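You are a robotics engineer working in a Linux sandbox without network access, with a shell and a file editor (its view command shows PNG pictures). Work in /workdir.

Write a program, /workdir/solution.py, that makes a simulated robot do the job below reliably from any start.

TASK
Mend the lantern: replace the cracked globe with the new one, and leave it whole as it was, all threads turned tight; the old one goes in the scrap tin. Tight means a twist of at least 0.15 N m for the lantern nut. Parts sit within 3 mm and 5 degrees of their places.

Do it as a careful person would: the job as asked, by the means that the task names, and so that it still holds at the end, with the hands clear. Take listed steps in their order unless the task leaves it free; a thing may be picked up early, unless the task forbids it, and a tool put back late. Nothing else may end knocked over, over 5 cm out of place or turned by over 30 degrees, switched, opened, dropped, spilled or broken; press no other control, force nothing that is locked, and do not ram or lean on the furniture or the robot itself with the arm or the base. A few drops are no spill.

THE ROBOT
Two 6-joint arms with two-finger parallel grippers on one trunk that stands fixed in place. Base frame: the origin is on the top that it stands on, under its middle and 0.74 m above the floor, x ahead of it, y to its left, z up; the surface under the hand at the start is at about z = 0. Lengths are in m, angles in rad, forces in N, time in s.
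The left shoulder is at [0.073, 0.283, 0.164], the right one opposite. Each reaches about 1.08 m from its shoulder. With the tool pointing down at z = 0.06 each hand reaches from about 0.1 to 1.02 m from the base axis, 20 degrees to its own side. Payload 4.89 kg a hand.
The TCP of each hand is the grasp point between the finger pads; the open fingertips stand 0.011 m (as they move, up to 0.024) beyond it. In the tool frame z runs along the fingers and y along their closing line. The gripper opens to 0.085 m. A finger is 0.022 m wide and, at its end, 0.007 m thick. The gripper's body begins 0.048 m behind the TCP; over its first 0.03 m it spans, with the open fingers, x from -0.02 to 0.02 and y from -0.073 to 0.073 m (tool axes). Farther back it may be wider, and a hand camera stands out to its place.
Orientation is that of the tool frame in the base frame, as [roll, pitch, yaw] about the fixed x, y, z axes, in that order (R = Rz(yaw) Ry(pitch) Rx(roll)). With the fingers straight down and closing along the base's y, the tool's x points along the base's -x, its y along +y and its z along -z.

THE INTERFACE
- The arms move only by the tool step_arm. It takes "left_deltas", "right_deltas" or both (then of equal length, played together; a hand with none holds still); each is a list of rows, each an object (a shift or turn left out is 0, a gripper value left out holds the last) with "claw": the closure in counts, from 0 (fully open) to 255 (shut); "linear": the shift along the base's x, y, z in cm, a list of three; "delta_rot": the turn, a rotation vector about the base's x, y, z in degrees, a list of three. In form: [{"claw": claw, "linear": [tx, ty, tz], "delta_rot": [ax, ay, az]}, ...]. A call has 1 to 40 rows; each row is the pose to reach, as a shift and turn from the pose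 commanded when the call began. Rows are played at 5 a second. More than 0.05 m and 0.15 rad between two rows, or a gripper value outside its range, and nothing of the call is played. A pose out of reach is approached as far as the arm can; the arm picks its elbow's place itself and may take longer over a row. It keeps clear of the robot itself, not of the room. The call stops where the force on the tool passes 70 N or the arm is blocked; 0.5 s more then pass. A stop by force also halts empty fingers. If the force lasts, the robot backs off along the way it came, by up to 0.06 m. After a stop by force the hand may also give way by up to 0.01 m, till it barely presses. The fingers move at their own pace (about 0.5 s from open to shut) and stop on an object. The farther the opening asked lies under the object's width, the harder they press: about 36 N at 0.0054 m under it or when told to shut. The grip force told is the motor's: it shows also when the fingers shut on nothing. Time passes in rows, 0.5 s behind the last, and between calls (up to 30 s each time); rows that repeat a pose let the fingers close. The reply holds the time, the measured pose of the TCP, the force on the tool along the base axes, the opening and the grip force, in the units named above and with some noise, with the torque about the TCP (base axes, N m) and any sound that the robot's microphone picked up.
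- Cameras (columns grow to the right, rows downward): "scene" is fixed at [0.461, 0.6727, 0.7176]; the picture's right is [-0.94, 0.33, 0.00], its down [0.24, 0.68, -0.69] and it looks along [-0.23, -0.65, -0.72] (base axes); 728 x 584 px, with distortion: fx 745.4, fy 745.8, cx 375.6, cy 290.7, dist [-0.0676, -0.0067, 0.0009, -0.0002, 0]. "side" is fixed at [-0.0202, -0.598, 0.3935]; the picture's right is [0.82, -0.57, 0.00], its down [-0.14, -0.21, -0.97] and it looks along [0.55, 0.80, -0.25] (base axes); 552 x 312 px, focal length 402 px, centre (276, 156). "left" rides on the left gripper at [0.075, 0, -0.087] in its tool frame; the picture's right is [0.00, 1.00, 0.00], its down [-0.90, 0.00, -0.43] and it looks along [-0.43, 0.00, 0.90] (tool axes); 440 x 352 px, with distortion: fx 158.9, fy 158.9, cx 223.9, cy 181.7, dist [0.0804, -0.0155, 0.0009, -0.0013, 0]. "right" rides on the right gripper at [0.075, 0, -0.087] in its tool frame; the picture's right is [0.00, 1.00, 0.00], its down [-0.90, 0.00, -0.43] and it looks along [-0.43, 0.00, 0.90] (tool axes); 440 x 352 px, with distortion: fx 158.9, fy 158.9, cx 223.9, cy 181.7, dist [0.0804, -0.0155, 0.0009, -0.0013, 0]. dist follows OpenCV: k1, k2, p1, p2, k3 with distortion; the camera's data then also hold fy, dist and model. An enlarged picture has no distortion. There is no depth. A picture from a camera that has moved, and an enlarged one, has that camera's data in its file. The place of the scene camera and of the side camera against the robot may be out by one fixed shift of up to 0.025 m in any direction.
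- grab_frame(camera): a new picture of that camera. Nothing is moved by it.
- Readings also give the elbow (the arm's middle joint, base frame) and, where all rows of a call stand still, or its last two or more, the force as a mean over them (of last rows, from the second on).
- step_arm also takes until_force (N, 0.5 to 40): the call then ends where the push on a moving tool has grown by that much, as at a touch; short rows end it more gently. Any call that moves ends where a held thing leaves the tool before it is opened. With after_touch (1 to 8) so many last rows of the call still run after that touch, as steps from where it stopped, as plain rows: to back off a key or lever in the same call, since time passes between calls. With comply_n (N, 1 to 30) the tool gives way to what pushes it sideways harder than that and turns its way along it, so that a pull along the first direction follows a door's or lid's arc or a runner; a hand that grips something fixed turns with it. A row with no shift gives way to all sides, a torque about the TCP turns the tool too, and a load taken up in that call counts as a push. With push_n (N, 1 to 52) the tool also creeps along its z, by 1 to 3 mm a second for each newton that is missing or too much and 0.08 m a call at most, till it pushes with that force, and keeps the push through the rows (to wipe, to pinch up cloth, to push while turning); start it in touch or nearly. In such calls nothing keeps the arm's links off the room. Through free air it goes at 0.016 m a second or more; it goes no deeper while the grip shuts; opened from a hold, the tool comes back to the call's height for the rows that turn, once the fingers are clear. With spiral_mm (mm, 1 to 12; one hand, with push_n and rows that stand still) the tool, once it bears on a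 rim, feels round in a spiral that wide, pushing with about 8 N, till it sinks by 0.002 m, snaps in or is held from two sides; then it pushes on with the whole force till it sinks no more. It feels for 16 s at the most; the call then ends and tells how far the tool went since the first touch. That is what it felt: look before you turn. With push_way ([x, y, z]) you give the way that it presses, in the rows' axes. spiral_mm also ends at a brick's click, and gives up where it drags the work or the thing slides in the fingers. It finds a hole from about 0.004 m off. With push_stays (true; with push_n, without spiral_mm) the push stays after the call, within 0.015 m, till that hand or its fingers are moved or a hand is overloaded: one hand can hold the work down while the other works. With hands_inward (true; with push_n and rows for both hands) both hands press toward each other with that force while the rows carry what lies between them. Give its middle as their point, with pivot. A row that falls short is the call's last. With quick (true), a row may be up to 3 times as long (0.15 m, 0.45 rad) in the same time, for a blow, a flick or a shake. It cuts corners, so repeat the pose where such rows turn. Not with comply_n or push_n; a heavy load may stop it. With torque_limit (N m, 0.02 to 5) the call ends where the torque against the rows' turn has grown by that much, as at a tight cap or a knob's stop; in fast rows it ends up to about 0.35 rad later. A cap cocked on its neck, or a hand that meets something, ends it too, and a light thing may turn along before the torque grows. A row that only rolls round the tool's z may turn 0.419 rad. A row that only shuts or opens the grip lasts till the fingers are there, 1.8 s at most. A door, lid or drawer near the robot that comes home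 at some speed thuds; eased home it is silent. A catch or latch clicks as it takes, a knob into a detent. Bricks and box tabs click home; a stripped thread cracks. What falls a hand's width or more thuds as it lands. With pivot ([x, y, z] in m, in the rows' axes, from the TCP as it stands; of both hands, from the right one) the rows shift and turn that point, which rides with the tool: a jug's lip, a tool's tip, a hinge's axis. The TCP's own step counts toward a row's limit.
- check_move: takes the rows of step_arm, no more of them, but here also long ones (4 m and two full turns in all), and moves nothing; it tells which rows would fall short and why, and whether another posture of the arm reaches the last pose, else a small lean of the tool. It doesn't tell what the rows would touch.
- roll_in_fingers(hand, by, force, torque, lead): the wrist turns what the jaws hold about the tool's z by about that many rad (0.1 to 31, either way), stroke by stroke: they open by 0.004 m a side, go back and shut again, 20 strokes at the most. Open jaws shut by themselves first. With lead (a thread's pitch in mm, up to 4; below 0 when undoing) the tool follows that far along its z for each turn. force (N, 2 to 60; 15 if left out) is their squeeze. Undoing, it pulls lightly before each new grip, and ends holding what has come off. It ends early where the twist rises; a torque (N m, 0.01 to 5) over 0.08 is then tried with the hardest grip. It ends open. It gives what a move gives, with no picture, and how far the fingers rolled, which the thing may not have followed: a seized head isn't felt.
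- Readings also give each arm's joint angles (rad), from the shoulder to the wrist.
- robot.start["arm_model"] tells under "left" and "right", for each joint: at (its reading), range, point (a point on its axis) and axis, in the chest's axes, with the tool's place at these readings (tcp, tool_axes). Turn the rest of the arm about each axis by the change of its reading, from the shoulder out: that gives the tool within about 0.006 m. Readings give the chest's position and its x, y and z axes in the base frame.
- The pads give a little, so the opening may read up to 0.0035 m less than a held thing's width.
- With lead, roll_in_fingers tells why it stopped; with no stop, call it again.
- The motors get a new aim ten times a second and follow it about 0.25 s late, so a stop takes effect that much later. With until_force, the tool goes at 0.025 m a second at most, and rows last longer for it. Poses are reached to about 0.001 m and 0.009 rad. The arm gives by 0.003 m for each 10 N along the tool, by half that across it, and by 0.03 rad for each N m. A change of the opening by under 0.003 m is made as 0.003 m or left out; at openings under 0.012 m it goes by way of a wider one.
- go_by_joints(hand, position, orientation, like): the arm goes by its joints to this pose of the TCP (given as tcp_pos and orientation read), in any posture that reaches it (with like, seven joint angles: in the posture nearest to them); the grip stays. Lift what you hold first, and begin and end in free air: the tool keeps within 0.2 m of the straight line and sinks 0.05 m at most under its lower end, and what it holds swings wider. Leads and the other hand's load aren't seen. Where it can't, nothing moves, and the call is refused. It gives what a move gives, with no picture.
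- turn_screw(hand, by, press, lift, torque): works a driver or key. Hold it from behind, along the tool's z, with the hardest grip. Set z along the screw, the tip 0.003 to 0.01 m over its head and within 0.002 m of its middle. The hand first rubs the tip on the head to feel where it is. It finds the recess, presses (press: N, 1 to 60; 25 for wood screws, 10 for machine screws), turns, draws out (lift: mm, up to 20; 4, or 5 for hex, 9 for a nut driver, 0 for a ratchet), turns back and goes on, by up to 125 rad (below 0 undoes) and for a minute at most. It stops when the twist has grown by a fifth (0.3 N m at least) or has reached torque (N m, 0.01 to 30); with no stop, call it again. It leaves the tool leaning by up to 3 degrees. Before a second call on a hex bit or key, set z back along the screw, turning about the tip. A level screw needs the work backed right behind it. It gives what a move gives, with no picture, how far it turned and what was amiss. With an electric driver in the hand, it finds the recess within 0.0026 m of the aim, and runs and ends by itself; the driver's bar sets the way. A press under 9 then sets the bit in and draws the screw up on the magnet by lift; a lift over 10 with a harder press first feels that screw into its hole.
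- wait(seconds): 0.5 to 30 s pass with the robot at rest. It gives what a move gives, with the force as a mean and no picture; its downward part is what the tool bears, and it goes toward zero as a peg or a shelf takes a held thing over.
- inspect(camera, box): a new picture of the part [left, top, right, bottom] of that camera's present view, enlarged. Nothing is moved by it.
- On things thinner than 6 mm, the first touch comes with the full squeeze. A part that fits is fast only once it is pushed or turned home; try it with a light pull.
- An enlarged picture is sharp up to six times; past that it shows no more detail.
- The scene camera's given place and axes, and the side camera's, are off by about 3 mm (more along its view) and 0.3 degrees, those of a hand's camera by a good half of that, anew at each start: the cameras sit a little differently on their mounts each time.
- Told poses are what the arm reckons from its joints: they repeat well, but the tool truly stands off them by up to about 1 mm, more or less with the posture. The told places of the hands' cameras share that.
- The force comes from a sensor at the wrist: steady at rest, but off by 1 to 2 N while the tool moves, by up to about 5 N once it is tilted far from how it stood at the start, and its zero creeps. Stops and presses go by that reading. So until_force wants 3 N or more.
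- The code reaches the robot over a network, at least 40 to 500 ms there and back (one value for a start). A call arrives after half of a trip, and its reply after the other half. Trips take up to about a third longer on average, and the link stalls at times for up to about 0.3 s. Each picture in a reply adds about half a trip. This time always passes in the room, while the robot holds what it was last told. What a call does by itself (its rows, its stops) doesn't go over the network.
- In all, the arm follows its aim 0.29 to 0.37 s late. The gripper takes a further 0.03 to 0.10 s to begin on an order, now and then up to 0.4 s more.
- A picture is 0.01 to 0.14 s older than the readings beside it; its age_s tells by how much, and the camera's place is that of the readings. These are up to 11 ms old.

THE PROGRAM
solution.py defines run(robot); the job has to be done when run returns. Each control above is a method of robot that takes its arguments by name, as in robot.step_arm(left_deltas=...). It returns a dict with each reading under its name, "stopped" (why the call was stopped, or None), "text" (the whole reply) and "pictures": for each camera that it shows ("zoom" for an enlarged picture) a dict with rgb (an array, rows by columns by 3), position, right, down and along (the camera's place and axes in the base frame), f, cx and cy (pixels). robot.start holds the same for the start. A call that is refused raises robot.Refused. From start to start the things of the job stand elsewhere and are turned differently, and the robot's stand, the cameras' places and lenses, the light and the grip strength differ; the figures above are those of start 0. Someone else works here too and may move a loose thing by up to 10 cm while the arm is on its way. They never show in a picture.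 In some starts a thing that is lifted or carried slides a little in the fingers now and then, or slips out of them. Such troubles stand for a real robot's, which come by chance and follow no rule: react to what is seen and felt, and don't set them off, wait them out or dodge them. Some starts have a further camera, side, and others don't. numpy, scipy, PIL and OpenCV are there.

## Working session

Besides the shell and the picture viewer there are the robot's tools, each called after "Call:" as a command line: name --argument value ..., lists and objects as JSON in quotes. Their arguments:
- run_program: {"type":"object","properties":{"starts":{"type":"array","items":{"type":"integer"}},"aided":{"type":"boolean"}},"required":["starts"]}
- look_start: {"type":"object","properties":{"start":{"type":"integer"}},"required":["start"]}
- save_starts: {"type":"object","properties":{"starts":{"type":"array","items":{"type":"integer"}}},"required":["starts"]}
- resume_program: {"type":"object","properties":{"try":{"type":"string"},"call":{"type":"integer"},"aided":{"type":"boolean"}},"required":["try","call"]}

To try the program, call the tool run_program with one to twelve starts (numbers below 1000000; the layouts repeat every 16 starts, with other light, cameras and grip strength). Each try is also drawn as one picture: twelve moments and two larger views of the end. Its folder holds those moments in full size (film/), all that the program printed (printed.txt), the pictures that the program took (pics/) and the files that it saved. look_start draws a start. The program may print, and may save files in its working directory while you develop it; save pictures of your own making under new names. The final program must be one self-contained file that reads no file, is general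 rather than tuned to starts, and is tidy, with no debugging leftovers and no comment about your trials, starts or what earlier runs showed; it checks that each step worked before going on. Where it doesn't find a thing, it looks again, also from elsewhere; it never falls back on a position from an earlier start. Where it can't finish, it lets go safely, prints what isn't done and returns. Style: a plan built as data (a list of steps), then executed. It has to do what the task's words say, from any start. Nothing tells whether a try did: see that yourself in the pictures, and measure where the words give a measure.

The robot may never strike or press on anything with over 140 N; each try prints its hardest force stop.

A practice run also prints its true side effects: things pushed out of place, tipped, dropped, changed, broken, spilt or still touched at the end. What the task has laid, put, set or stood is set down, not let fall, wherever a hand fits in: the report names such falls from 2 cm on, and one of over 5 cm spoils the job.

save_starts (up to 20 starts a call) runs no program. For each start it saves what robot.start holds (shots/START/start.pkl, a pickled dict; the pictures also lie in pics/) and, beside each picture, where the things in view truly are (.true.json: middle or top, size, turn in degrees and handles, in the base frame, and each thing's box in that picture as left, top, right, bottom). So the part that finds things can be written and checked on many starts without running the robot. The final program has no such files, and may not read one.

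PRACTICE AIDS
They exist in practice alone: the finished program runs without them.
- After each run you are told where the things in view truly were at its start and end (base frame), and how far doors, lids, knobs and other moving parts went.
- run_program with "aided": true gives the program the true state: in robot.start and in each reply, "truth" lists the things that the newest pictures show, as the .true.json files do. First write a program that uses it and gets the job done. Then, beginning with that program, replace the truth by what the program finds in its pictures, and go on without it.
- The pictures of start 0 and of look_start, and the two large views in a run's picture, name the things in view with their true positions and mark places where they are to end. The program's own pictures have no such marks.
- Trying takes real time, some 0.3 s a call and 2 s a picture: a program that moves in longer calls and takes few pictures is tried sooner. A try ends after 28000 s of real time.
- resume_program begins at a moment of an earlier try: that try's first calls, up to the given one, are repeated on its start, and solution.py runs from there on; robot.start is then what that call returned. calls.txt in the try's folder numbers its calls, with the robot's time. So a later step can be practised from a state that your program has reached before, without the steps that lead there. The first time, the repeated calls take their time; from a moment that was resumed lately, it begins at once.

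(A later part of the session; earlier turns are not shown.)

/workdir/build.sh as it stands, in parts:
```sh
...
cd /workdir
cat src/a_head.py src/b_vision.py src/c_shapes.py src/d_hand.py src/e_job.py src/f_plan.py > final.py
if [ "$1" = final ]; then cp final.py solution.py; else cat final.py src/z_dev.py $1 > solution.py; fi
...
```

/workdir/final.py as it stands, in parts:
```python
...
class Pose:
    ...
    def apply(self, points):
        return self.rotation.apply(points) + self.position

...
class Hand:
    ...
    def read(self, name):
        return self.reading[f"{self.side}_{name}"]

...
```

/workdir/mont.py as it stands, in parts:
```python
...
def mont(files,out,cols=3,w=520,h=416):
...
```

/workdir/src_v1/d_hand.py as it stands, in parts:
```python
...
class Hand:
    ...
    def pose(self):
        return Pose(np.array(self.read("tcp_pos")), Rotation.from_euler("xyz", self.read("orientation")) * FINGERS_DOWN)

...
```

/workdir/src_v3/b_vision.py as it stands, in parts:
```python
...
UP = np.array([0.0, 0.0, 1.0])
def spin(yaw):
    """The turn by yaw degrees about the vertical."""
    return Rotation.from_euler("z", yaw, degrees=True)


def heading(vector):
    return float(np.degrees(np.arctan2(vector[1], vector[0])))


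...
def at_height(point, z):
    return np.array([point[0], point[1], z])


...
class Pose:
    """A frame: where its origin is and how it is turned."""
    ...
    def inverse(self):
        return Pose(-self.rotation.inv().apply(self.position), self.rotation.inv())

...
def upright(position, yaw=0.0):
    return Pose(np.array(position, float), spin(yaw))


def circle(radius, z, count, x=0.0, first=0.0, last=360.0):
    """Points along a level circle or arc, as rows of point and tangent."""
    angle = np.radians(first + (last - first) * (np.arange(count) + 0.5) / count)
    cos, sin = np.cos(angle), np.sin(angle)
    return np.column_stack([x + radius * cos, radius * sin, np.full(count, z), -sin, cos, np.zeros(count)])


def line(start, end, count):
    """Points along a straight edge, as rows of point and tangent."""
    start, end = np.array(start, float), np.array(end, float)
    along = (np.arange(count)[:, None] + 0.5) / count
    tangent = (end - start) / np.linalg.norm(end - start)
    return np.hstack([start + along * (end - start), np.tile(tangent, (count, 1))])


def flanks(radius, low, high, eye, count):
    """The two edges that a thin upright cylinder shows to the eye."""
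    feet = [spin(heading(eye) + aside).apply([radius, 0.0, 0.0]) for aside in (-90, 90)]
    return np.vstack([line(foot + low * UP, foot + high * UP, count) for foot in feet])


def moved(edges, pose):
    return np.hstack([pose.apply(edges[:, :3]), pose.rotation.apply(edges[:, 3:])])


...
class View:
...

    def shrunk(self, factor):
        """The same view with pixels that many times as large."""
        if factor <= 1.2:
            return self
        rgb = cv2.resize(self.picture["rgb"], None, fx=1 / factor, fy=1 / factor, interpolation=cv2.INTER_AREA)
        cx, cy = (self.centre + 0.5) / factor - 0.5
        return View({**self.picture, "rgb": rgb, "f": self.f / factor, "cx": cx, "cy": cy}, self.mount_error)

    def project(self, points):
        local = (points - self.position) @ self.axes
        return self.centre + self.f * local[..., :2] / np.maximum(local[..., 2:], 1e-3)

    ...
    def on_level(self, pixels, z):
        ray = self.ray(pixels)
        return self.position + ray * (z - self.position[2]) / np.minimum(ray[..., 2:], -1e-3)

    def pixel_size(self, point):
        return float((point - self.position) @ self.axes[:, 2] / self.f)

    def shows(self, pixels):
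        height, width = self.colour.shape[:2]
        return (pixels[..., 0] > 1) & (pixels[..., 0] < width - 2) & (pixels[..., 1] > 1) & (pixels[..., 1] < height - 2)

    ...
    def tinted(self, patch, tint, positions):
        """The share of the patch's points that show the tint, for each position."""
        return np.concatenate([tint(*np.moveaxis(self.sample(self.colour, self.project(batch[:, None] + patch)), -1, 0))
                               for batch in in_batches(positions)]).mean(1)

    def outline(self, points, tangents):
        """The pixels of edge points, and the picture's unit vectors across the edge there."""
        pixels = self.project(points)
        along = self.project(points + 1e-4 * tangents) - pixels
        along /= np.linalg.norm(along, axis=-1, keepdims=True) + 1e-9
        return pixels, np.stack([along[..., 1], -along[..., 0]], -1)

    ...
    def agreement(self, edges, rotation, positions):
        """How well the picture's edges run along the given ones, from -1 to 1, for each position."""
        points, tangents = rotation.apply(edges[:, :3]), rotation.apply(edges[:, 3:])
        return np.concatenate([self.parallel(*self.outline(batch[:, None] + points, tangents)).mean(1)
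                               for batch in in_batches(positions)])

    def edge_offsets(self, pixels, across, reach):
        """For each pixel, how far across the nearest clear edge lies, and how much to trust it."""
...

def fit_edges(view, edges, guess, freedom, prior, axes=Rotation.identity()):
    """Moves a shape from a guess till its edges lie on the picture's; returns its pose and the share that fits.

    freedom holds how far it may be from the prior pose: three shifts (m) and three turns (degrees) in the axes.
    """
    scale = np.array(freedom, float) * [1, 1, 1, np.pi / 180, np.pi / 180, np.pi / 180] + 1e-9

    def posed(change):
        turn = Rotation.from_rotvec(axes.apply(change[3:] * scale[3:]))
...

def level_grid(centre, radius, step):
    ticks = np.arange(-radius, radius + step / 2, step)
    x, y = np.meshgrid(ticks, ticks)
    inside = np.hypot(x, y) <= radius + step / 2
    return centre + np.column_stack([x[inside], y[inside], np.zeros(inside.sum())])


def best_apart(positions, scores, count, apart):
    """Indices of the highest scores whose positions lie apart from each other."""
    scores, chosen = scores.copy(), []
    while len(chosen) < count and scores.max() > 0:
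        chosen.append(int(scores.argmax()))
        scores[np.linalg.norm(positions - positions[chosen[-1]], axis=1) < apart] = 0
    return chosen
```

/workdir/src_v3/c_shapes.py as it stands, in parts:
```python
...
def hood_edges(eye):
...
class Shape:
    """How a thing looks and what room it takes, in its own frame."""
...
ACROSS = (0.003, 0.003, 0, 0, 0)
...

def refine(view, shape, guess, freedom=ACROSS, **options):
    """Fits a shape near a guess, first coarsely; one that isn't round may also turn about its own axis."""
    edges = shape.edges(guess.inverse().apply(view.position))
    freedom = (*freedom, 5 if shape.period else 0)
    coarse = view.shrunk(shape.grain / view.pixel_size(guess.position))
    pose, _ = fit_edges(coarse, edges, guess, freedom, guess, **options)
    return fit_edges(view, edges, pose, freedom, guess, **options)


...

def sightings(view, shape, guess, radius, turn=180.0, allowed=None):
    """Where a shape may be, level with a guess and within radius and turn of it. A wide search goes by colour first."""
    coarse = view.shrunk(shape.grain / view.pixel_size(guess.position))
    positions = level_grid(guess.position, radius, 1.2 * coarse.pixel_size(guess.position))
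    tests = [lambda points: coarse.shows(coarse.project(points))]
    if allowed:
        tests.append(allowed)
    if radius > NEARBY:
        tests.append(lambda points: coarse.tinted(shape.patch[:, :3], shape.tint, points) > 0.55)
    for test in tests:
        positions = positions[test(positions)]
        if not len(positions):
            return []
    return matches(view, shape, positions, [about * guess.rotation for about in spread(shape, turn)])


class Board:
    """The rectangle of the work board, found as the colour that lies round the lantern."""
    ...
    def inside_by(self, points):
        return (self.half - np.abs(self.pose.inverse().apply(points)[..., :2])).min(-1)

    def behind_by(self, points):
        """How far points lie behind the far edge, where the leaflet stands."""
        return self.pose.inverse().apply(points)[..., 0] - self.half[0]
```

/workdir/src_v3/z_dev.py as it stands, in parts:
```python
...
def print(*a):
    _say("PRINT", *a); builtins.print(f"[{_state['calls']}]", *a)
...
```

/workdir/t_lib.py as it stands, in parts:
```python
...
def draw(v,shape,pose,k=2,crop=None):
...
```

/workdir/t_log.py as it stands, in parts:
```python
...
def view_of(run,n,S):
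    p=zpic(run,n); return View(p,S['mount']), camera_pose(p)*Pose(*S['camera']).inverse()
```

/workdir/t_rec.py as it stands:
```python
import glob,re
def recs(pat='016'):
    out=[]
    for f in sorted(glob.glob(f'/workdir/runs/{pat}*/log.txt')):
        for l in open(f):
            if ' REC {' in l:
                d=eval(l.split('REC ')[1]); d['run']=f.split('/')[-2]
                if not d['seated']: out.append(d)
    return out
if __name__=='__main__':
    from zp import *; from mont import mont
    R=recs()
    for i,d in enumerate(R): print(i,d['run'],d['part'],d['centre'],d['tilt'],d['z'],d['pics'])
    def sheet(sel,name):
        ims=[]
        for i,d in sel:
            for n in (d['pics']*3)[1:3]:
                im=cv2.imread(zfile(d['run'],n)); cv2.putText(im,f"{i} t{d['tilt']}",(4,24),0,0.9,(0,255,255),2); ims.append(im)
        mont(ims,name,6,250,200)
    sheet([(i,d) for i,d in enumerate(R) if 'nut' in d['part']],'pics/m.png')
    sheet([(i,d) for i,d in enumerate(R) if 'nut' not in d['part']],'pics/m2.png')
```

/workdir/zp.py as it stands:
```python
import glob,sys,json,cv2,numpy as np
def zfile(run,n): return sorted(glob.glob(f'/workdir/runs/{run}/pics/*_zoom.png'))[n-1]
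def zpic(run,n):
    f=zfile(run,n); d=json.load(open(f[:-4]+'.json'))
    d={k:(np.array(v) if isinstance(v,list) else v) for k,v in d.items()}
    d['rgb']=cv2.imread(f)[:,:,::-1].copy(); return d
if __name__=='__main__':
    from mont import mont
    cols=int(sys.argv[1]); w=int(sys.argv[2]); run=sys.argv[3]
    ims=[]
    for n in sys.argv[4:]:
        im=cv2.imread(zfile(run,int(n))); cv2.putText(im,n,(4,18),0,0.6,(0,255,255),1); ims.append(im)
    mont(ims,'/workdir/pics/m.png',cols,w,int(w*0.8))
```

View /workdir/pics/m.png

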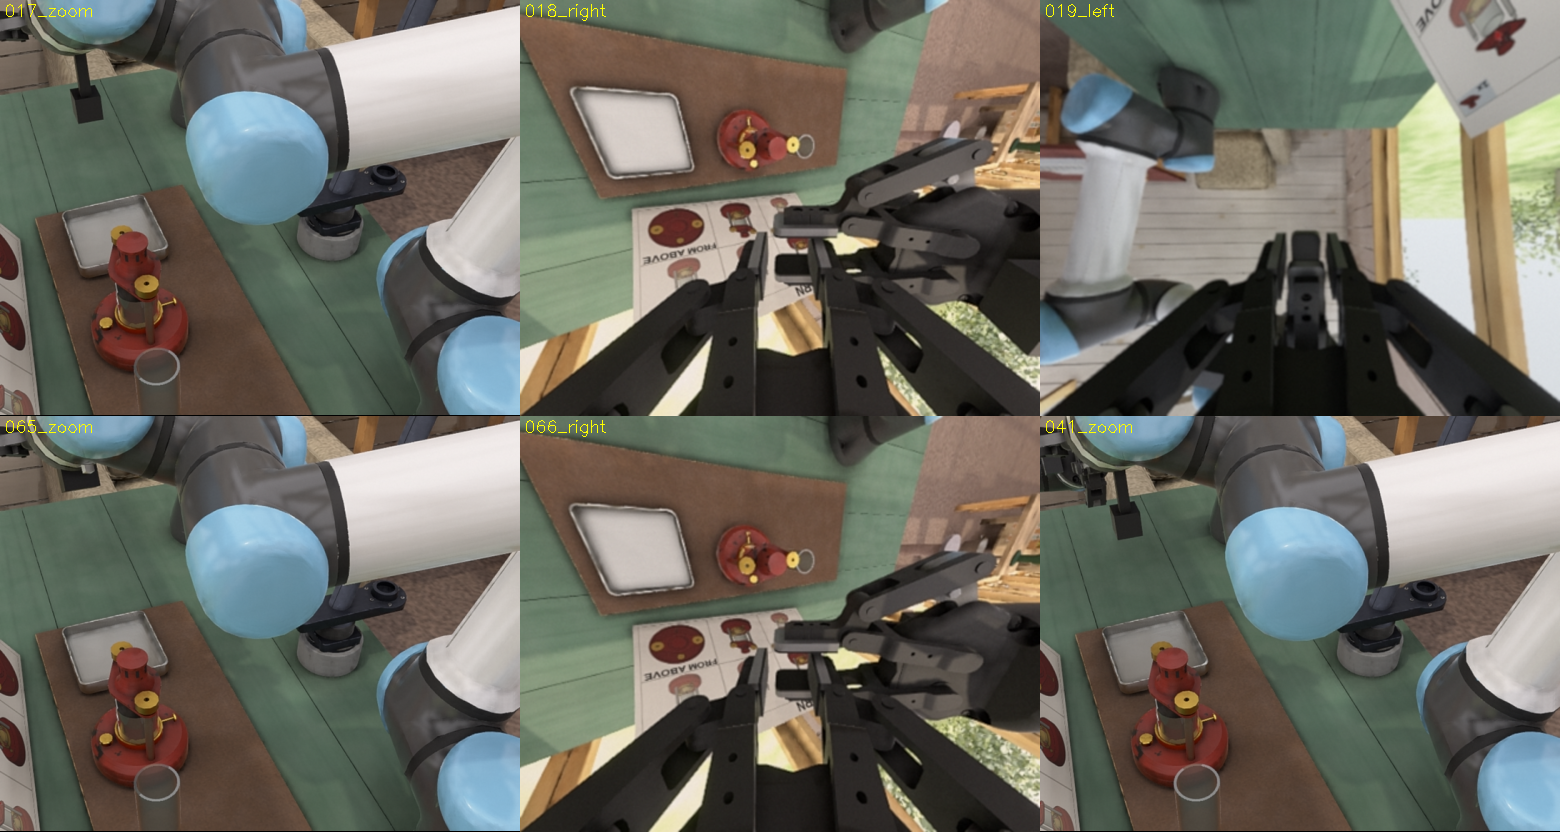

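```bash
cd /workdir && cat > t_kin.py <<'EOF'
import pickle,numpy as np
from scipy.spatial.transform import Rotation as Ro
np.set_printoptions(precision=3,suppress=True,linewidth=200)
exec(open('/workdir/src/a_head.py').read()); exec(open('/workdir/src/b_vision.py').read())
FD=Ro.from_euler("y",180,degrees=True)
class Arm:
    def __init__(s,start,side):
        m=start['arm_model'][side]; s.m={k:np.array(v,float) for k,v in m.items()}; s.c=np.array(start['chest position']); s.q0=np.array(start[side+'_joint angles'])
        s.free=[0,1,3,4,5,6]
    def fk(s,q):
        R=np.eye(3); t=np.zeros(3); P=[]; A=[]
        for i in range(7):
            p=R@s.m['point'][i]+t; a=R@s.m['axis'][i]; P.append(p+s.c); A.append(a)
            d=Ro.from_rotvec(a*(q[i]-s.m['at'][i])).as_matrix(); R=d@R; t=d@(t-p)+p
        return R@s.m['tcp']+t+s.c, R@s.m['tool_axes'].T, np.array(P), np.array(A)
    def ik(s,q,pose):
        q=q.copy(); Rt=(pose.rotation*FD).as_matrix()
        for _ in range(30):
            x,R,P,A=s.fk(q); e=np.r_[pose.position-x,Ro.from_matrix(Rt@R.T).as_rotvec()]
            if np.linalg.norm(e)<1e-4: return q
            J=np.vstack([np.cross(A,x-P).T,A.T])[:,s.free]
            d=np.linalg.solve(J.T@J+1e-5*np.eye(6),J.T@e); q[s.free]+=d*min(1,0.3/np.abs(d).max())
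        return None
    def path(s,q,a,b,n=12):
        out=[]; rv=(b.rotation*a.rotation.inv()).as_rotvec()
        for u in np.arange(1,n+1)/n:
            q=s.ik(q,Pose(a.position+u*(b.position-a.position),Ro.from_rotvec(u*rv)*a.rotation))
            if q is None: return None
            out.append(q)
        return np.array(out)
    def start(s):
        x,R,_,_=s.fk(s.q0); return Pose(x,Ro.from_matrix(R)*FD)
    def tour(s,poses):
        q=s.q0; a=s.start(); out=[]
        for b in poses:
            p=s.path(q,a,b)
            if p is None: return None
            out.append(p); q=p[-1]; a=b
        return np.vstack(out)
def rot(v): return Ro.from_rotvec(v,degrees=True)
def load(n): return pickle.load(open(f'/workdir/shots/{n}/start.pkl','rb'))
if __name__=='__main__':
    import glob
    S=load(0); R=Arm(S,'right'); L=Arm(S,'left')
    print(np.degrees(R.m['range']).T, np.degrees(L.m['range']).T)
    print(R.m['point']+R.c)
    print(np.degrees(R.tour([upright([0.5,-0.45,0.38])])[-1]))
    print(np.degrees(L.tour([upright([0.38,0.1,0.42],-90),Pose(np.array([0.36, 0.0, 0.44]), spin(-30) * rot([-60, 0, 0]) * spin(-90))])[-1]))
    for f in sorted(glob.glob('shots/*/start.pkl'))[:20]:
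        S=pickle.load(open(f,'rb')); print(f.split('/')[1],S['chest position'],Arm(S,'left').m['point'][0],end=' | ')
EOF
python3 t_kin.py
```

```text
[[-170.  -95.    0.    2.  -66. -170. -175.]
 [ 170.  112.    0.  164.  273.  170.  175.]] [[-170.  -95.    0.    2.  -66. -170. -175.]
 [ 170.  112.    0.  164.  273.  170.  175.]]
[[ 0.06  -0.42   0.164]
 [ 0.009 -0.292  0.164]
 [ 0.009 -0.292  0.164]
 [ 0.147 -0.378  0.578]
 [ 0.51  -0.231  0.571]
 [ 0.463 -0.114  0.571]
 [ 0.556 -0.076  0.471]]
[-21.6    -9.496   0.     93.844  84.344  89.999 -21.605]
[  13.936   -4.259    0.      91.882   62.021   33.67  -119.93 ]
0 [0.0001, 0.0001, 0.1642] [0.06 0.42 0.  ] | 1 [0.0001, 0.0001, 0.1638] [0.06 0.42 0.  ] | 10 [0.0001, 0.0001, 0.1641] [0.06 0.42 0.  ] | 11 [-0.0001, -0.0001, 0.164] [0.06 0.42 0.  ] | 12 [0.0001, 0.0, 0.1641] [0.06 0.42 0.  ] | 13 [0.0001, -0.0, 0.1639] [0.06 0.42 0.  ] | 14 [0.0, -0.0001, 0.164] [0.06 0.42 0.  ] | 15 [0.0001, 0.0001, 0.1641] [0.06 0.42 0.  ] | 2 [-0.0001, 0.0, 0.164] [0.06 0.42 0.  ] | 3 [-0.0, -0.0001, 0.1641] [0.06 0.42 0.  ] | 4 [0.0, -0.0, 0.1638] [0.06 0.42 0.  ] | 5 [-0.0, 0.0, 0.164] [0.06 0.42 0.  ] | 6 [-0.0002, -0.0001, 0.164] [0.06 0.42 0.  ] | 7 [-0.0, -0.0, 0.1641] [0.06 0.42 0.  ] | 8 [0.0, 0.0001, 0.164] [0.06 0.42 0.  ] | 9 [-0.0, 0.0001, 0.1641] [0.06 0.42 0.  ] | 
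```

```bash
cd /workdir && cat > t_kin2.py <<'EOF'
from t_kin import *
import itertools
S=load(0); R=Arm(S,'right'); L=Arm(S,'left')
rest=upright([0.5,-0.45,0.38]); qr=R.tour([rest])[-1]
def margins(arm,Q):
    lo,hi=arm.m['range'].T; f=arm.free
    lim=np.degrees(np.minimum(Q-lo,hi-Q)[:,f].min()); sing=np.degrees(np.abs(Q[:,5]).min())
    low=min(arm.fk(q)[2][4:,2].min() for q in Q[::2])
    return lim,sing,low
def tour(arm,q,a,poses,n=6):
    out=[]
    for b in poses:
        p=arm.path(q,a,b,n)
        if p is None: return None
        out.append(p); q=p[-1]; a=b
    return np.vstack(out)
res=[]
for x,y,psi,lean in itertools.product((0.34,0.42),(0.0,0.08),(-30,-45,-60),(60,50,40)):
    z=0.44+(60-lean)*0.003
    row=[]; ok=True
    for yaw in (-90,90):
        show=Pose(np.array([x,y,z]),spin(psi)*rot([-lean,0,0])*spin(yaw))
        Q=L.tour([upright([0.35,0.1,0.3],-45 if yaw<0 else 20),upright(show.position,yaw+psi),show])
        if Q is None: ok=False;break
        row.append(margins(L,Q))
    if not ok: continue
    show=Pose(np.array([x,y,z]),spin(psi)*rot([-lean,0,0])*spin(-90))
    rr=[]
    for th in (60,90,135,180):
        take=Pose(show.apply([0,0,-0.0145]),show.rotation*rot([0,th,0]))*upright([0,0,0.02],90)
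        pre=take*upright([0,0,0.1])
        Q=tour(R,qr,rest,[upright([x,y-0.2,z],psi),pre,take])
        if Q is None: ok=False;break
        rr.append(margins(R,Q))
    if ok: print(x,y,psi,lean,'L',np.min(row,0),'R',np.min(rr,0))
EOF
time python3 t_kin2.py
```

```text
0.34 0.0 -30 60 L [56.118 33.398  0.449] R [ 6.362 10.712  0.31 ]
0.34 0.0 -30 50 L [57.416 41.543  0.449] R [5.824 3.561 0.303]
0.34 0.0 -30 40 L [57.416 50.518  0.449] R [6.77  9.893 0.281]
0.34 0.0 -45 60 L [38.356 40.064  0.449] R [-23.248  41.279   0.174]
0.34 0.0 -45 50 L [48.602 46.191  0.449] R [-29.758  44.903   0.163]
0.34 0.0 -45 40 L [57.067 53.449  0.449] R [-33.461  45.069   0.16 ]
0.34 0.0 -60 60 L [26.216 48.09   0.449] R [-16.638  84.823   0.176]
0.34 0.0 -60 50 L [34.947 52.579  0.449] R [-24.946  84.277   0.165]
0.34 0.0 -60 40 L [42.694 58.179  0.449] R [-30.357  83.775   0.162]
0.34 0.08 -30 60 L [40.221 39.124  0.449] R [-18.156  41.758   0.177]
0.34 0.08 -30 50 L [51.332 45.234  0.449] R [-24.374  42.453   0.165]
0.34 0.08 -30 40 L [57.416 52.596  0.449] R [-27.936  45.083   0.163]
0.34 0.08 -45 60 L [28.134 46.57   0.449] R [-12.467  77.864   0.174]
0.34 0.08 -45 50 L [37.616 51.101  0.449] R [-19.907  77.075   0.162]
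0.34 0.08 -45 40 L [46.159 56.833  0.449] R [-24.756  76.605   0.16 ]
0.34 0.08 -60 60 L [19.26  54.567  0.449] R [-9.802 89.999  0.178]
0.34 0.08 -60 50 L [26.78  57.889  0.449] R [-17.782  89.999   0.168]
0.34 0.08 -60 40 L [33.887 62.222  0.449] R [-23.207  89.999   0.165]
0.42 0.0 -30 60 L [52.463 34.404  0.449] R [-27.883  16.643   0.19 ]
0.42 0.0 -30 50 L [57.416 42.288  0.449] R [-31.964  15.546   0.177]
0.42 0.0 -30 40 L [53.156 51.     0.449] R [-33.748  18.197   0.172]
0.42 0.0 -45 60 L [35.557 41.605  0.449] R [-19.416  44.118   0.175]
0.42 0.0 -45 50 L [45.259 47.499  0.449] R [-25.74   45.012   0.164]
0.42 0.0 -45 40 L [53.153 54.485  0.449] R [-29.393  46.685   0.162]
0.42 0.0 -60 60 L [23.932 50.044  0.449] R [-13.478  80.321   0.174]
0.42 0.0 -60 50 L [32.051 54.321  0.449] R [-21.215  79.393   0.163]
0.42 0.0 -60 40 L [39.249 59.652  0.449] R [-26.274  78.533   0.161]
0.42 0.08 -30 60 L [39.462 39.498  0.449] R [-14.844  38.081   0.179]
0.42 0.08 -30 50 L [49.867 45.736  0.449] R [-20.967  38.22    0.168]
0.42 0.08 -30 40 L [57.416 53.109  0.449] R [-24.434  40.326   0.165]
0.42 0.08 -45 60 L [27.068 47.402  0.449] R [-9.772 69.672  0.174]
0.42 0.08 -45 50 L [35.998 51.983  0.449] R [-16.751  68.409   0.162]
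0.42 0.08 -45 40 L [43.908 57.692  0.449] R [-21.27  67.59   0.16]
0.42 0.08 -60 60 L [18.033 55.88   0.449] R [-6.407 88.664  0.175]
0.42 0.08 -60 50 L [25.046 59.179  0.449] R [-14.066  88.541   0.164]
0.42 0.08 -60 40 L [31.585 63.432  0.449] R [-19.297  88.419   0.162]
real	0m4.954s
user	0m4.028s
sys	0m0.160s
```

```bash
cd /workdir && python3 - <<'EOF'
s=open('t_kin2.py').read()
s=s[:s.index('res=[]')]+'''
res=[]
for x,y,psi,share,z in itertools.product((0.34,0.42,0.5),(0.0,0.08,0.16),(-45,-35,-25,0,25,35,45),(0.4,0.5,0.6),(0.42,0.5)):
    row=[]; rr=[]; ok=True
    for th in (180,135,90,60):
        lean=share*th
        for yaw in (-90,90):
            show=Pose(np.array([x,y,z]),spin(psi)*rot([-lean,0,0])*spin(yaw))
            if th==180 and yaw==90: continue
            Q=L.tour([upright([0.35,0.1,0.3],-45 if yaw<0 else 20),upright(show.position,yaw+psi),show])
            if Q is None: ok=False;break
            row.append(margins(L,Q))
        show=Pose(np.array([x,y,z]),spin(psi)*rot([-lean,0,0])*spin(-90))
        take=Pose(show.apply([0,0,-0.0145]),show.rotation*rot([0,th,0]))*upright([0,0,0.02],90)
        pre=take*upright([0,0,0.08])
        Q=tour(R,qr,rest,[upright([x,y-0.2,z],psi),pre,take])
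        if Q is None or not ok: ok=False;break
        rr.append(margins(R,Q))
        if min(np.min(row,0)[0],np.min(rr,0)[0])<5: ok=False;break
    if ok:
        a,b=np.min(row,0),np.min(rr,0); res.append((min(a[0],b[0],a[1],b[1]),x,y,psi,share,z,a,b))
for r in sorted(res,key=lambda r:-r[0])[:14]: print(*r)
'''
open('t_kin2.py','w').write(s)
EOF
time python3 t_kin2.py
```

```text
23.413048436619338 0.5 0.08 35 0.4 0.42 [26.231 41.642  0.437] [29.256 23.413  0.345]
22.614951470659125 0.5 0.0 25 0.4 0.42 [28.963 40.78   0.437] [37.087 22.615  0.345]
22.614951276993533 0.5 0.0 25 0.4 0.5 [28.963 40.78   0.449] [26.453 22.615  0.425]
21.991635368793496 0.42 0.0 25 0.4 0.42 [24.599 43.605  0.435] [42.177 21.992  0.345]
21.991635302216483 0.42 0.0 25 0.4 0.5 [24.599 43.605  0.449] [31.415 21.992  0.425]
21.717717214265924 0.42 0.08 35 0.4 0.42 [22.315 42.603  0.436] [35.316 21.718  0.345]
21.717717030012604 0.42 0.08 35 0.4 0.5 [22.315 42.603  0.449] [24.685 21.718  0.425]
21.70173935847974 0.42 0.16 45 0.4 0.42 [21.702 37.697  0.439] [25.763 23.018  0.345]
21.076359826732155 0.5 0.0 25 0.5 0.5 [21.076 35.775  0.434] [31.8   21.402  0.5  ]
21.076347086196105 0.5 0.0 25 0.5 0.42 [21.076 35.775  0.354] [54.839 21.402  0.42 ]
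20.80495108666606 0.34 0.08 -35 0.4 0.5 [20.805 36.74   0.449] [21.453 58.148  0.299]
20.776555881670642 0.34 0.08 -25 0.4 0.5 [28.062 30.775  0.449] [20.777 36.455  0.302]
20.472472715632033 0.42 0.08 -35 0.4 0.5 [20.472 37.073  0.449] [24.029 51.546  0.3  ]
20.23491395144624 0.5 0.08 -35 0.4 0.5 [20.235 37.314  0.449] [24.097 47.79   0.301]
real	0m46.490s
user	0m41.994s
sys	0m0.080s
```

```bash
cd /workdir && python3 - <<'EOF'
from zp import *; from mont import mont
ims=[cv2.imread(zfile(r,n)) for r,n in (('016_start2',54),('016_start2',55),('016_start7',61),('016_start7',63),('016_start6',88),('016_start6',89),('016_start2',76),('016_start7',68))]
mont(ims,'pics/m.png',4,400,320); print([i.shape for i in ims])
EOF
```

```text
[(351, 440, 3), (351, 440, 3), (351, 440, 3), (351, 440, 3), (351, 440, 3), (351, 440, 3), (351, 440, 3), (351, 440, 3)]
```

View /workdir/pics/m.png

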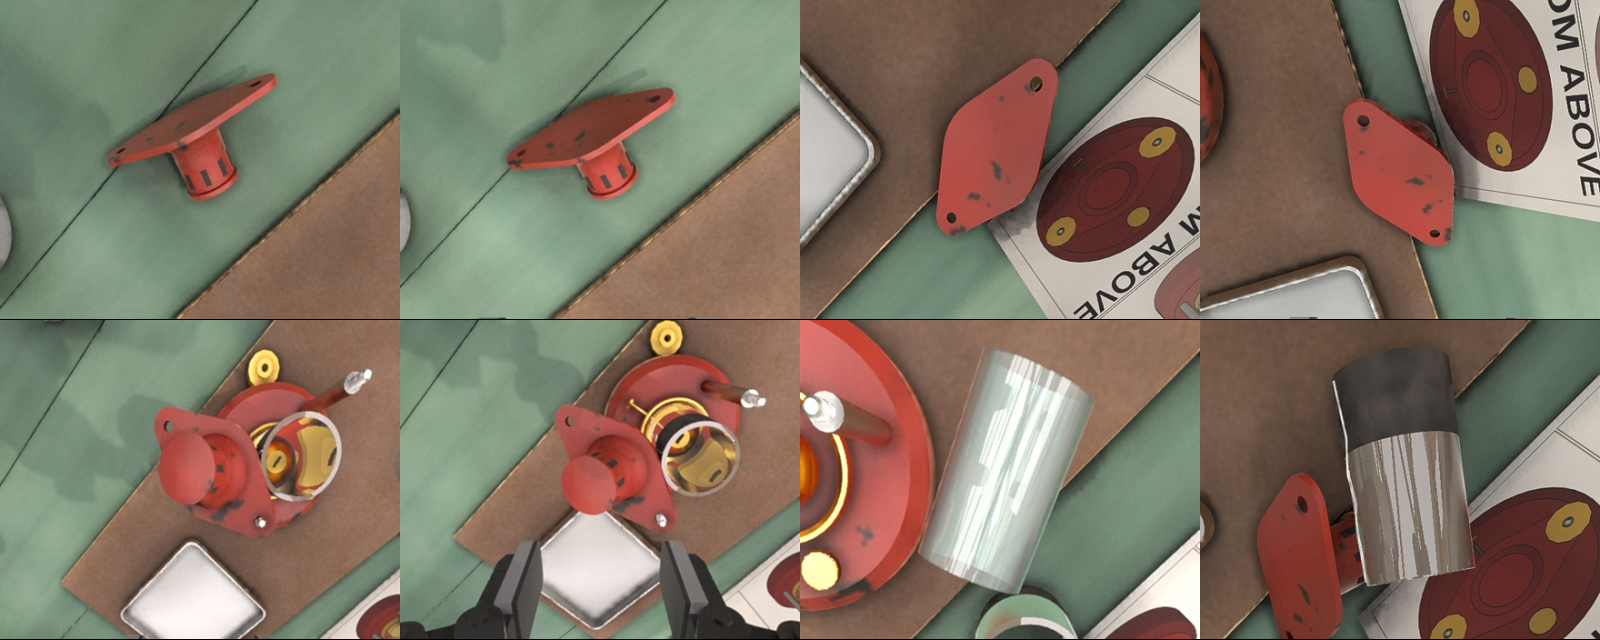

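```bash
cd /workdir && python3 - <<'EOF'
import re
b=open('src/b_vision.py').read()
b=b.replace('''    """The two edges that a thin upright cylinder shows to the eye."""
    feet = [spin(heading(eye) + aside).apply([radius, 0.0, 0.0]) for aside in (-90, 90)]
    return np.vstack([line(foot + low * UP, foot + high * UP, count) for foot in feet])
''','''    """The two edges that an upright cylinder shows to the eye."""
    aside = np.degrees(np.arccos(radius / max(np.hypot(*eye[:2]), radius)))
    feet = circle(radius, 0.0, 2, 0.0, heading(eye) - 2 * aside, heading(eye) + 2 * aside)[:, :3]
    return np.vstack([line(foot + low * UP, foot + high * UP, count) for foot in feet])


def unhidden(edges, drums, eye):
    """Those edges that none of the drums, upright cylinders as (radius, low, high), hides from the eye."""
    points, rays, skin = edges[:, :3], eye - edges[:, :3], 0.0002
    nearest = -(points * rays)[:, :2].sum(1) / (rays * rays)[:, :2].sum(1)
    seen = np.ones(len(edges), bool)
    for radius, low, high in drums:
        enters, leaves = np.sort(([low + skin, high - skin] - points[:, 2:]) / rays[:, 2:]).T
        deepest = points + np.clip(nearest, np.maximum(enters, 0), leaves)[:, None] * rays
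        seen &= (leaves <= 0) | (np.hypot(*deepest[:, :2].T) > radius - skin)
    return edges[seen]


def drum_edges(drums, eye, spacing):
    """The rims and flanks of drums, whether hidden or not."""
    return np.vstack([edge for radius, low, high in drums for edge in (
        *(circle(radius, z, round(2 * np.pi * radius / spacing)) for z in (low, high)),
        flanks(radius, low, high, eye, round((high - low) / spacing)))])
''')
old=b[b.index('def fit_edges('):b.index('def level_grid(')]
new='''def fit_edges(views, edges_for, guess, freedom, prior, axes=Rotation.identity()):
    """Moves a shape from a guess till its edges lie on those of the views; returns its pose and the share that fits.

    freedom holds how far it may be from the prior pose: three shifts (m) and three turns (degrees) in the axes.
    """
    scale = np.array(freedom, float) * [1, 1, 1, np.pi / 180, np.pi / 180, np.pi / 180] + 1e-9
    slack = max(0.6, 0.0002 / views[0].pixel_size(guess.position))

    def posed(change):
        turn = Rotation.from_rotvec(axes.apply(change[3:] * scale[3:]))
        return Pose(prior.position + axes.apply(change[:3] * scale[:3]), turn * prior.rotation)

    def compare(view, change, reach):
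        pose = posed(change)
        edges = edges_for(pose.inverse().apply(view.position))
        pixels, across = view.outline(*np.hsplit(moved(edges, pose), 2))
        offsets, trust = view.edge_offsets(pixels, across, reach + round(slack - 0.6))
        nudged = np.array([view.project(posed(change + 0.01 * unit).apply(edges[:, :3])) for unit in np.eye(6)])
        parallel = view.parallel(pixels[None] + offsets[:, None] * across, across)[0]
        return offsets, trust, ((nudged - pixels) * across).sum(2).T / 0.01, parallel

    away = np.concatenate([axes.inv().apply(guess.position - prior.position),
                           axes.inv().apply((guess.rotation * prior.rotation.inv()).as_rotvec())])
    change = np.where(np.array(freedom) > 0, away / scale, 0.0)
    for reach in (4.0, 3.0, 3.0, 2.0, 2.0, 2.0, 2.0):
        offsets, trust, slopes, parallel = map(np.concatenate, zip(*(compare(view, change, reach) for view in views)))
        step = np.zeros(6)
        for _ in range(4):
            weight = trust / (1 + ((offsets - slopes @ step) / (slack * reach / 2)) ** 2) ** 2 / slack ** 2
            step = np.linalg.solve(slopes.T @ (weight[:, None] * slopes) + np.eye(6),
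                                   slopes.T @ (weight * offsets) - change)
        change = change + step
    close = np.exp(-0.5 * ((offsets - slopes @ step) / (1.5 * slack)) ** 2)
    return posed(change), float((close * np.maximum(parallel, 0) * (trust > 0)).mean())


'''
b=b.replace(old,new)
open('src/b_vision.py','w').write(b)

c=open('src/c_shapes.py').read()
old=c[c.index('def refine('):c.index('def sightings(')]
new='''def refine(views, shape, guess, freedom=ACROSS, **options):
    """Fits a shape near a guess, first coarsely; one that isn't round may also turn about its own axis."""
    freedom = (*freedom, 5 if shape.period else 0)[:6]
    coarse = [view.coarse(shape.grain, guess.position) for view in views]
    pose, _ = fit_edges(coarse, shape.edges, guess, freedom, guess, **options)
    return fit_edges(views, shape.edges, pose, freedom, guess, **options)


def spread(shape, turn):
    """The turns about its own axis, up to turn either way, that are worth trying for a shape."""
    step = np.degrees(1.8 * shape.grain / shape.size)
    each_way = round(min(turn, shape.period / 2) / step)
    return [spin(k * step) for k in range(-each_way, each_way + 1)]


def matches(views, shape, positions, rotations, freedom=ACROSS, **options):
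    """Fits a shape at the likeliest of the positions and rotations; returns (pose, likeness), the best first."""
    middle, scores = positions.mean(0), 0
    for view in views:
        coarse = view.coarse(shape.grain, middle)
        scores += np.array([coarse.agreement(shape.edges(rotation.inv().apply(view.position - middle))[::2], rotation, positions)
                            for rotation in rotations])
    found = [refine(views, shape, Pose(positions[best], rotations[scores[:, best].argmax()]), freedom, **options)
             for best in best_apart(positions, scores.max(0), 5, 3.5 * shape.grain)]
    return best_first(found)


def best_first(found):
    return sorted(found, key=lambda sighting: -sighting[1])


'''
c=c.replace(old,new)
c=c.replace("coarse = view.shrunk(shape.grain / view.pixel_size(guess.position))","coarse = view.coarse(shape.grain, guess.position)")
c=c.replace("return matches(view, shape,","return matches([view], shape,")
open('src/c_shapes.py','w').write(c)
b=open('src/b_vision.py').read()
b=b.replace('''    def shrunk(self, factor):
        """The same view with pixels that many times as large."""
''','''    def coarse(self, grain, point):
        """The same view with pixels that are as large as grain at a point."""
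        factor = grain / self.pixel_size(point)
''')
open('src/b_vision.py','w').write(b)
EOF
cat > t_fall.py <<'EOF'
from t_log import *
from t_rec import recs
from functools import partial
exec(open('/workdir/t_fall_lib.py').read())
R=recs(); sel=[int(a) for a in sys.argv[2:]] or range(len(R)); mode=sys.argv[1]
ims=[]
for i in sel:
    d=R[i]; S=pickle.load(open(f'runs/{d["run"]}/state_02.pkl','rb'))
    V=[view_of(d['run'],n,S)[0] for n in d['pics']]
    sh={'nut':FNUT,'ood':FHOOD,'obe':FGLOBE}[d['part'][-3:]]; cz={'nut':-0.0025,'ood':-0.0035,'obe':0.0}[d['part'][-3:]]
    c=np.array(d['centre']); t0=time.time()
    def rep(F): return ' | '.join(f"{np.linalg.norm(p.apply([0,0,cz])-c)*1000:.0f}mm t{p.tilt:.0f} {q:.2f}" for p,q in F)
    if mode=='wide':
        B=Board.__new__(Board); B.pose=upright(*S['board'][:2]); B.half=S['board'][2]
        F=wide(V[0],sh,c+[0.05,0.03,0],B,np.array([*d['lantern'][:2],0]))
        print(i,d['part'],d['tilt'],rep(F[:4]),'%.1fs'%(time.time()-t0)); ims.append(draw(V[0],sh,F[0][0],2,60))
    else:
        P=[V[1],V[-1]]
        F=close(P,sh,V[0].on_level(V[0].project(c),c[2]+0.01),V[0].position)
        print(i,d['part'],d['tilt'],rep(F[:4]),(F[0][0].apply([0,0,cz])-c)*1000,'%.1fs'%(time.time()-t0)); ims.append(draw(P[1],sh,F[0][0],2,30))
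mont(ims,'pics/m.png',7,225,180)
EOF
cat > t_fall_lib.py <<'EOF'
NUT_DRUMS=((0.0142,-0.0055,0.0055),(0.007,-0.0105,-0.0055),(0.0033,-0.0105,0.0055))
GLOBE_DRUMS=((0.0267,-0.045,0.045),)
HOOD_DRUMS=((0.017,-0.018,0.0125),(0.019,0.0125,0.0165))
def fn(eye): return unhidden(drum_edges(NUT_DRUMS,eye,0.0015),NUT_DRUMS,eye)
def fg(eye): return unhidden(drum_edges(GLOBE_DRUMS,eye,0.003),GLOBE_DRUMS,eye)
PLATE=hood_edges(UP)[:-40]
PL=np.vstack([PLATE-[0,0,z,0,0,0] for z in (0.026,0.03)])
def fh(eye): return unhidden(np.vstack([drum_edges(HOOD_DRUMS,eye,0.004),PL]),HOOD_DRUMS+((0.033,-0.03,-0.026),),eye)
def lies(tilts,rolls,step):
    return [Rotation.from_euler("ZXZ",[yaw,tilt,roll],degrees=True) for tilt in tilts for roll in rolls for yaw in np.arange(0,360,step/max(np.sin(np.radians(tilt)),0.01))]
FNUT=Shape(fn,circle(0.006,0,8),is_brass,0,0.0145,0.0012,0.4,depth=0.01)
FGLOBE=Shape(fg,circle(0.006,0,8),is_anything,0,0.045,0.003,0.4,depth=0.036)
FHOOD=Shape(fh,circle(0.01,0,8),is_red,180,0.06,0.003,0.4,depth=0.026)
def E(*a): return Rotation.from_euler("ZXZ",a,degrees=True)
LIES={id(FNUT):[[E(0,0,0)],[E(y,90,0) for y in range(0,360,15)],[E(0,180,0)]],
      id(FGLOBE):[[E(0,0,0)]+[E(y,t,0) for t in (20,) for y in range(0,360,30)],[E(y,t,0) for t in (90,) for y in range(0,180,10)]],
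      id(FHOOD):[[E(y,0,0) for y in range(0,180,10)]+[E(y,22,r) for y in range(0,360,10) for r in (0,90)],[E(y,107,r) for y in range(0,360,10) for r in (-24,0,24)],[E(y,180,0) for y in range(0,180,10)]+[E(y,158,r) for y in range(0,360,10) for r in (0,90)]]}
FREE=(0.005,0.005,0.01,8,8,8)
def wide(view,sh,near,B,lan):
    F=[]
    for level,rad in ((0.008,9),(0.055,0.07),(0.14,0.1)):
        g=at_height(near,level+sh.depth); co=view.coarse(sh.grain,g)
        P=level_grid(g,0.3,1.2*co.pixel_size(g))
        P=P[co.shows(co.project(P))&(B.behind_by(P)<0.07+np.maximum(0,-B.inside_by(P*[0,1,1]+B.pose.position*[1,0,0])))&(np.linalg.norm((P-lan)[:,:2],axis=1)<rad)]
        if len(P): P=P[co.tinted(sh.patch[:,:3],sh.tint,P)>0.55]
        if len(P): F+=matches([view],sh,P,sum(LIES[id(sh)],[]),FREE)
    return best_first(F)
def close(V,sh,p,eye):
    d=(p-eye)/abs((p-eye)[2])
    P=np.vstack([level_grid(p+d*s,3*sh.grain,sh.grain) for s in np.arange(-0.024,0.0241,1.5*sh.grain)])
    return best_first([matches(V,sh,P,rots,FREE)[0] for rots in LIES[id(sh)]])
EOF
python3 t_fall.py close
```

```text
0 first nut 0 1mm t4 0.71 | 5mm t176 0.46 | 10mm t91 0.30 [-1.3502  0.2346 -0.0738] 1.1s
1 second nut 90 2mm t91 0.60 | 5mm t173 0.24 | 13mm t5 0.22 [-1.4645  0.7804  0.0181] 0.9s
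2 hood 21 2mm t22 0.52 | 13mm t153 0.19 | 31mm t103 0.19 [-1.3156  0.6001  0.495 ] 2.6s
3 first nut 0 1mm t1 0.78 | 4mm t179 0.49 | 5mm t89 0.18 [ 0.9835 -0.2153 -1.0052] 1.4s
4 second nut 90 5mm t90 0.58 | 18mm t5 0.26 | 6mm t165 0.25 [ 1.0329 -5.178  -0.4149] 1.4s
5 first nut 90 1mm t91 0.59 | 10mm t8 0.22 | 5mm t173 0.21 [ 0.0081  0.5354 -1.1724] 0.9s
6 first nut 0 1mm t4 0.78 | 4mm t177 0.51 | 11mm t85 0.15 [-0.1555  0.5104 -0.772 ] 0.9s
7 second nut 0 2mm t5 0.73 | 3mm t175 0.48 | 12mm t87 0.17 [-0.3074  0.3956 -1.7152] 0.9s
8 hood 109 3mm t108 0.38 | 21mm t22 0.22 | 4mm t151 0.17 [ 0.4906  1.0904 -2.6186] 2.5s
9 cracked globe 180 3mm t3 0.57 | 48mm t84 0.26 [-0.6686 -0.8001  3.1729] 0.3s
10 new globe 90 5mm t90 0.40 | 10mm t22 0.26 [ 3.9956  2.938  -2.0907] 0.4s
11 first nut 90 1mm t90 0.70 | 19mm t5 0.24 | 13mm t174 0.23 [-0.8358 -0.5082  0.3066] 0.8s
12 second nut 180 5mm t2 0.66 | 1mm t178 0.63 | 14mm t89 0.33 [-0.4322 -0.6087 -5.0251] 0.8s
13 hood 0 2mm t1 0.45 | 20mm t155 0.20 | 23mm t104 0.17 [-0.4094 -0.957  -1.1052] 2.5s
14 new globe 90 18mm t23 0.26 | 2mm t93 0.25 [  1.8944  -9.144  -15.6667] 0.4s
15 first nut 90 1mm t91 0.60 | 6mm t170 0.22 | 18mm t8 0.22 [-1.0631  0.4444 -0.0961] 0.8s
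16 second nut 180 6mm t3 0.58 | 1mm t178 0.56 | 26mm t90 0.20 [ 0.1379 -0.1664 -5.7786] 0.8s
17 hood 25 1mm t25 0.51 | 11mm t159 0.21 | 16mm t111 0.19 [-0.5939  0.5785 -0.9083] 3.1s
18 new globe 0 12mm t17 0.52 | 23mm t85 0.29 [ -0.3431 -11.188    4.2429] 0.5s
19 first nut 90 5mm t89 0.49 | 9mm t9 0.24 | 4mm t177 0.22 [-2.817  -4.136   0.1431] 0.8s
20 second nut 0 1mm t3 0.82 | 4mm t178 0.53 | 6mm t75 0.26 [ 0.814  -0.8852 -0.4428] 0.8s
21 hood 158 2mm t158 0.59 | 8mm t20 0.25 | 12mm t100 0.21 [ 0.39   -1.2236 -1.9595] 3.1s
22 cracked globe 100 1mm t80 0.60 | 13mm t2 0.27 [ 0.5485 -1.301  -0.1153] 0.6s
23 new globe 19 2mm t19 0.73 | 13mm t98 0.14 [ 0.7065 -1.265   0.5437] 0.4s
24 first nut 0 1mm t1 0.73 | 5mm t179 0.45 | 6mm t84 0.24 [ 0.7185 -0.0528 -0.0699] 1.1s
25 first nut 90 2mm t90 0.66 | 4mm t7 0.24 | 2mm t172 0.19 [-1.4946  0.2007 -1.2389] 0.8s
```

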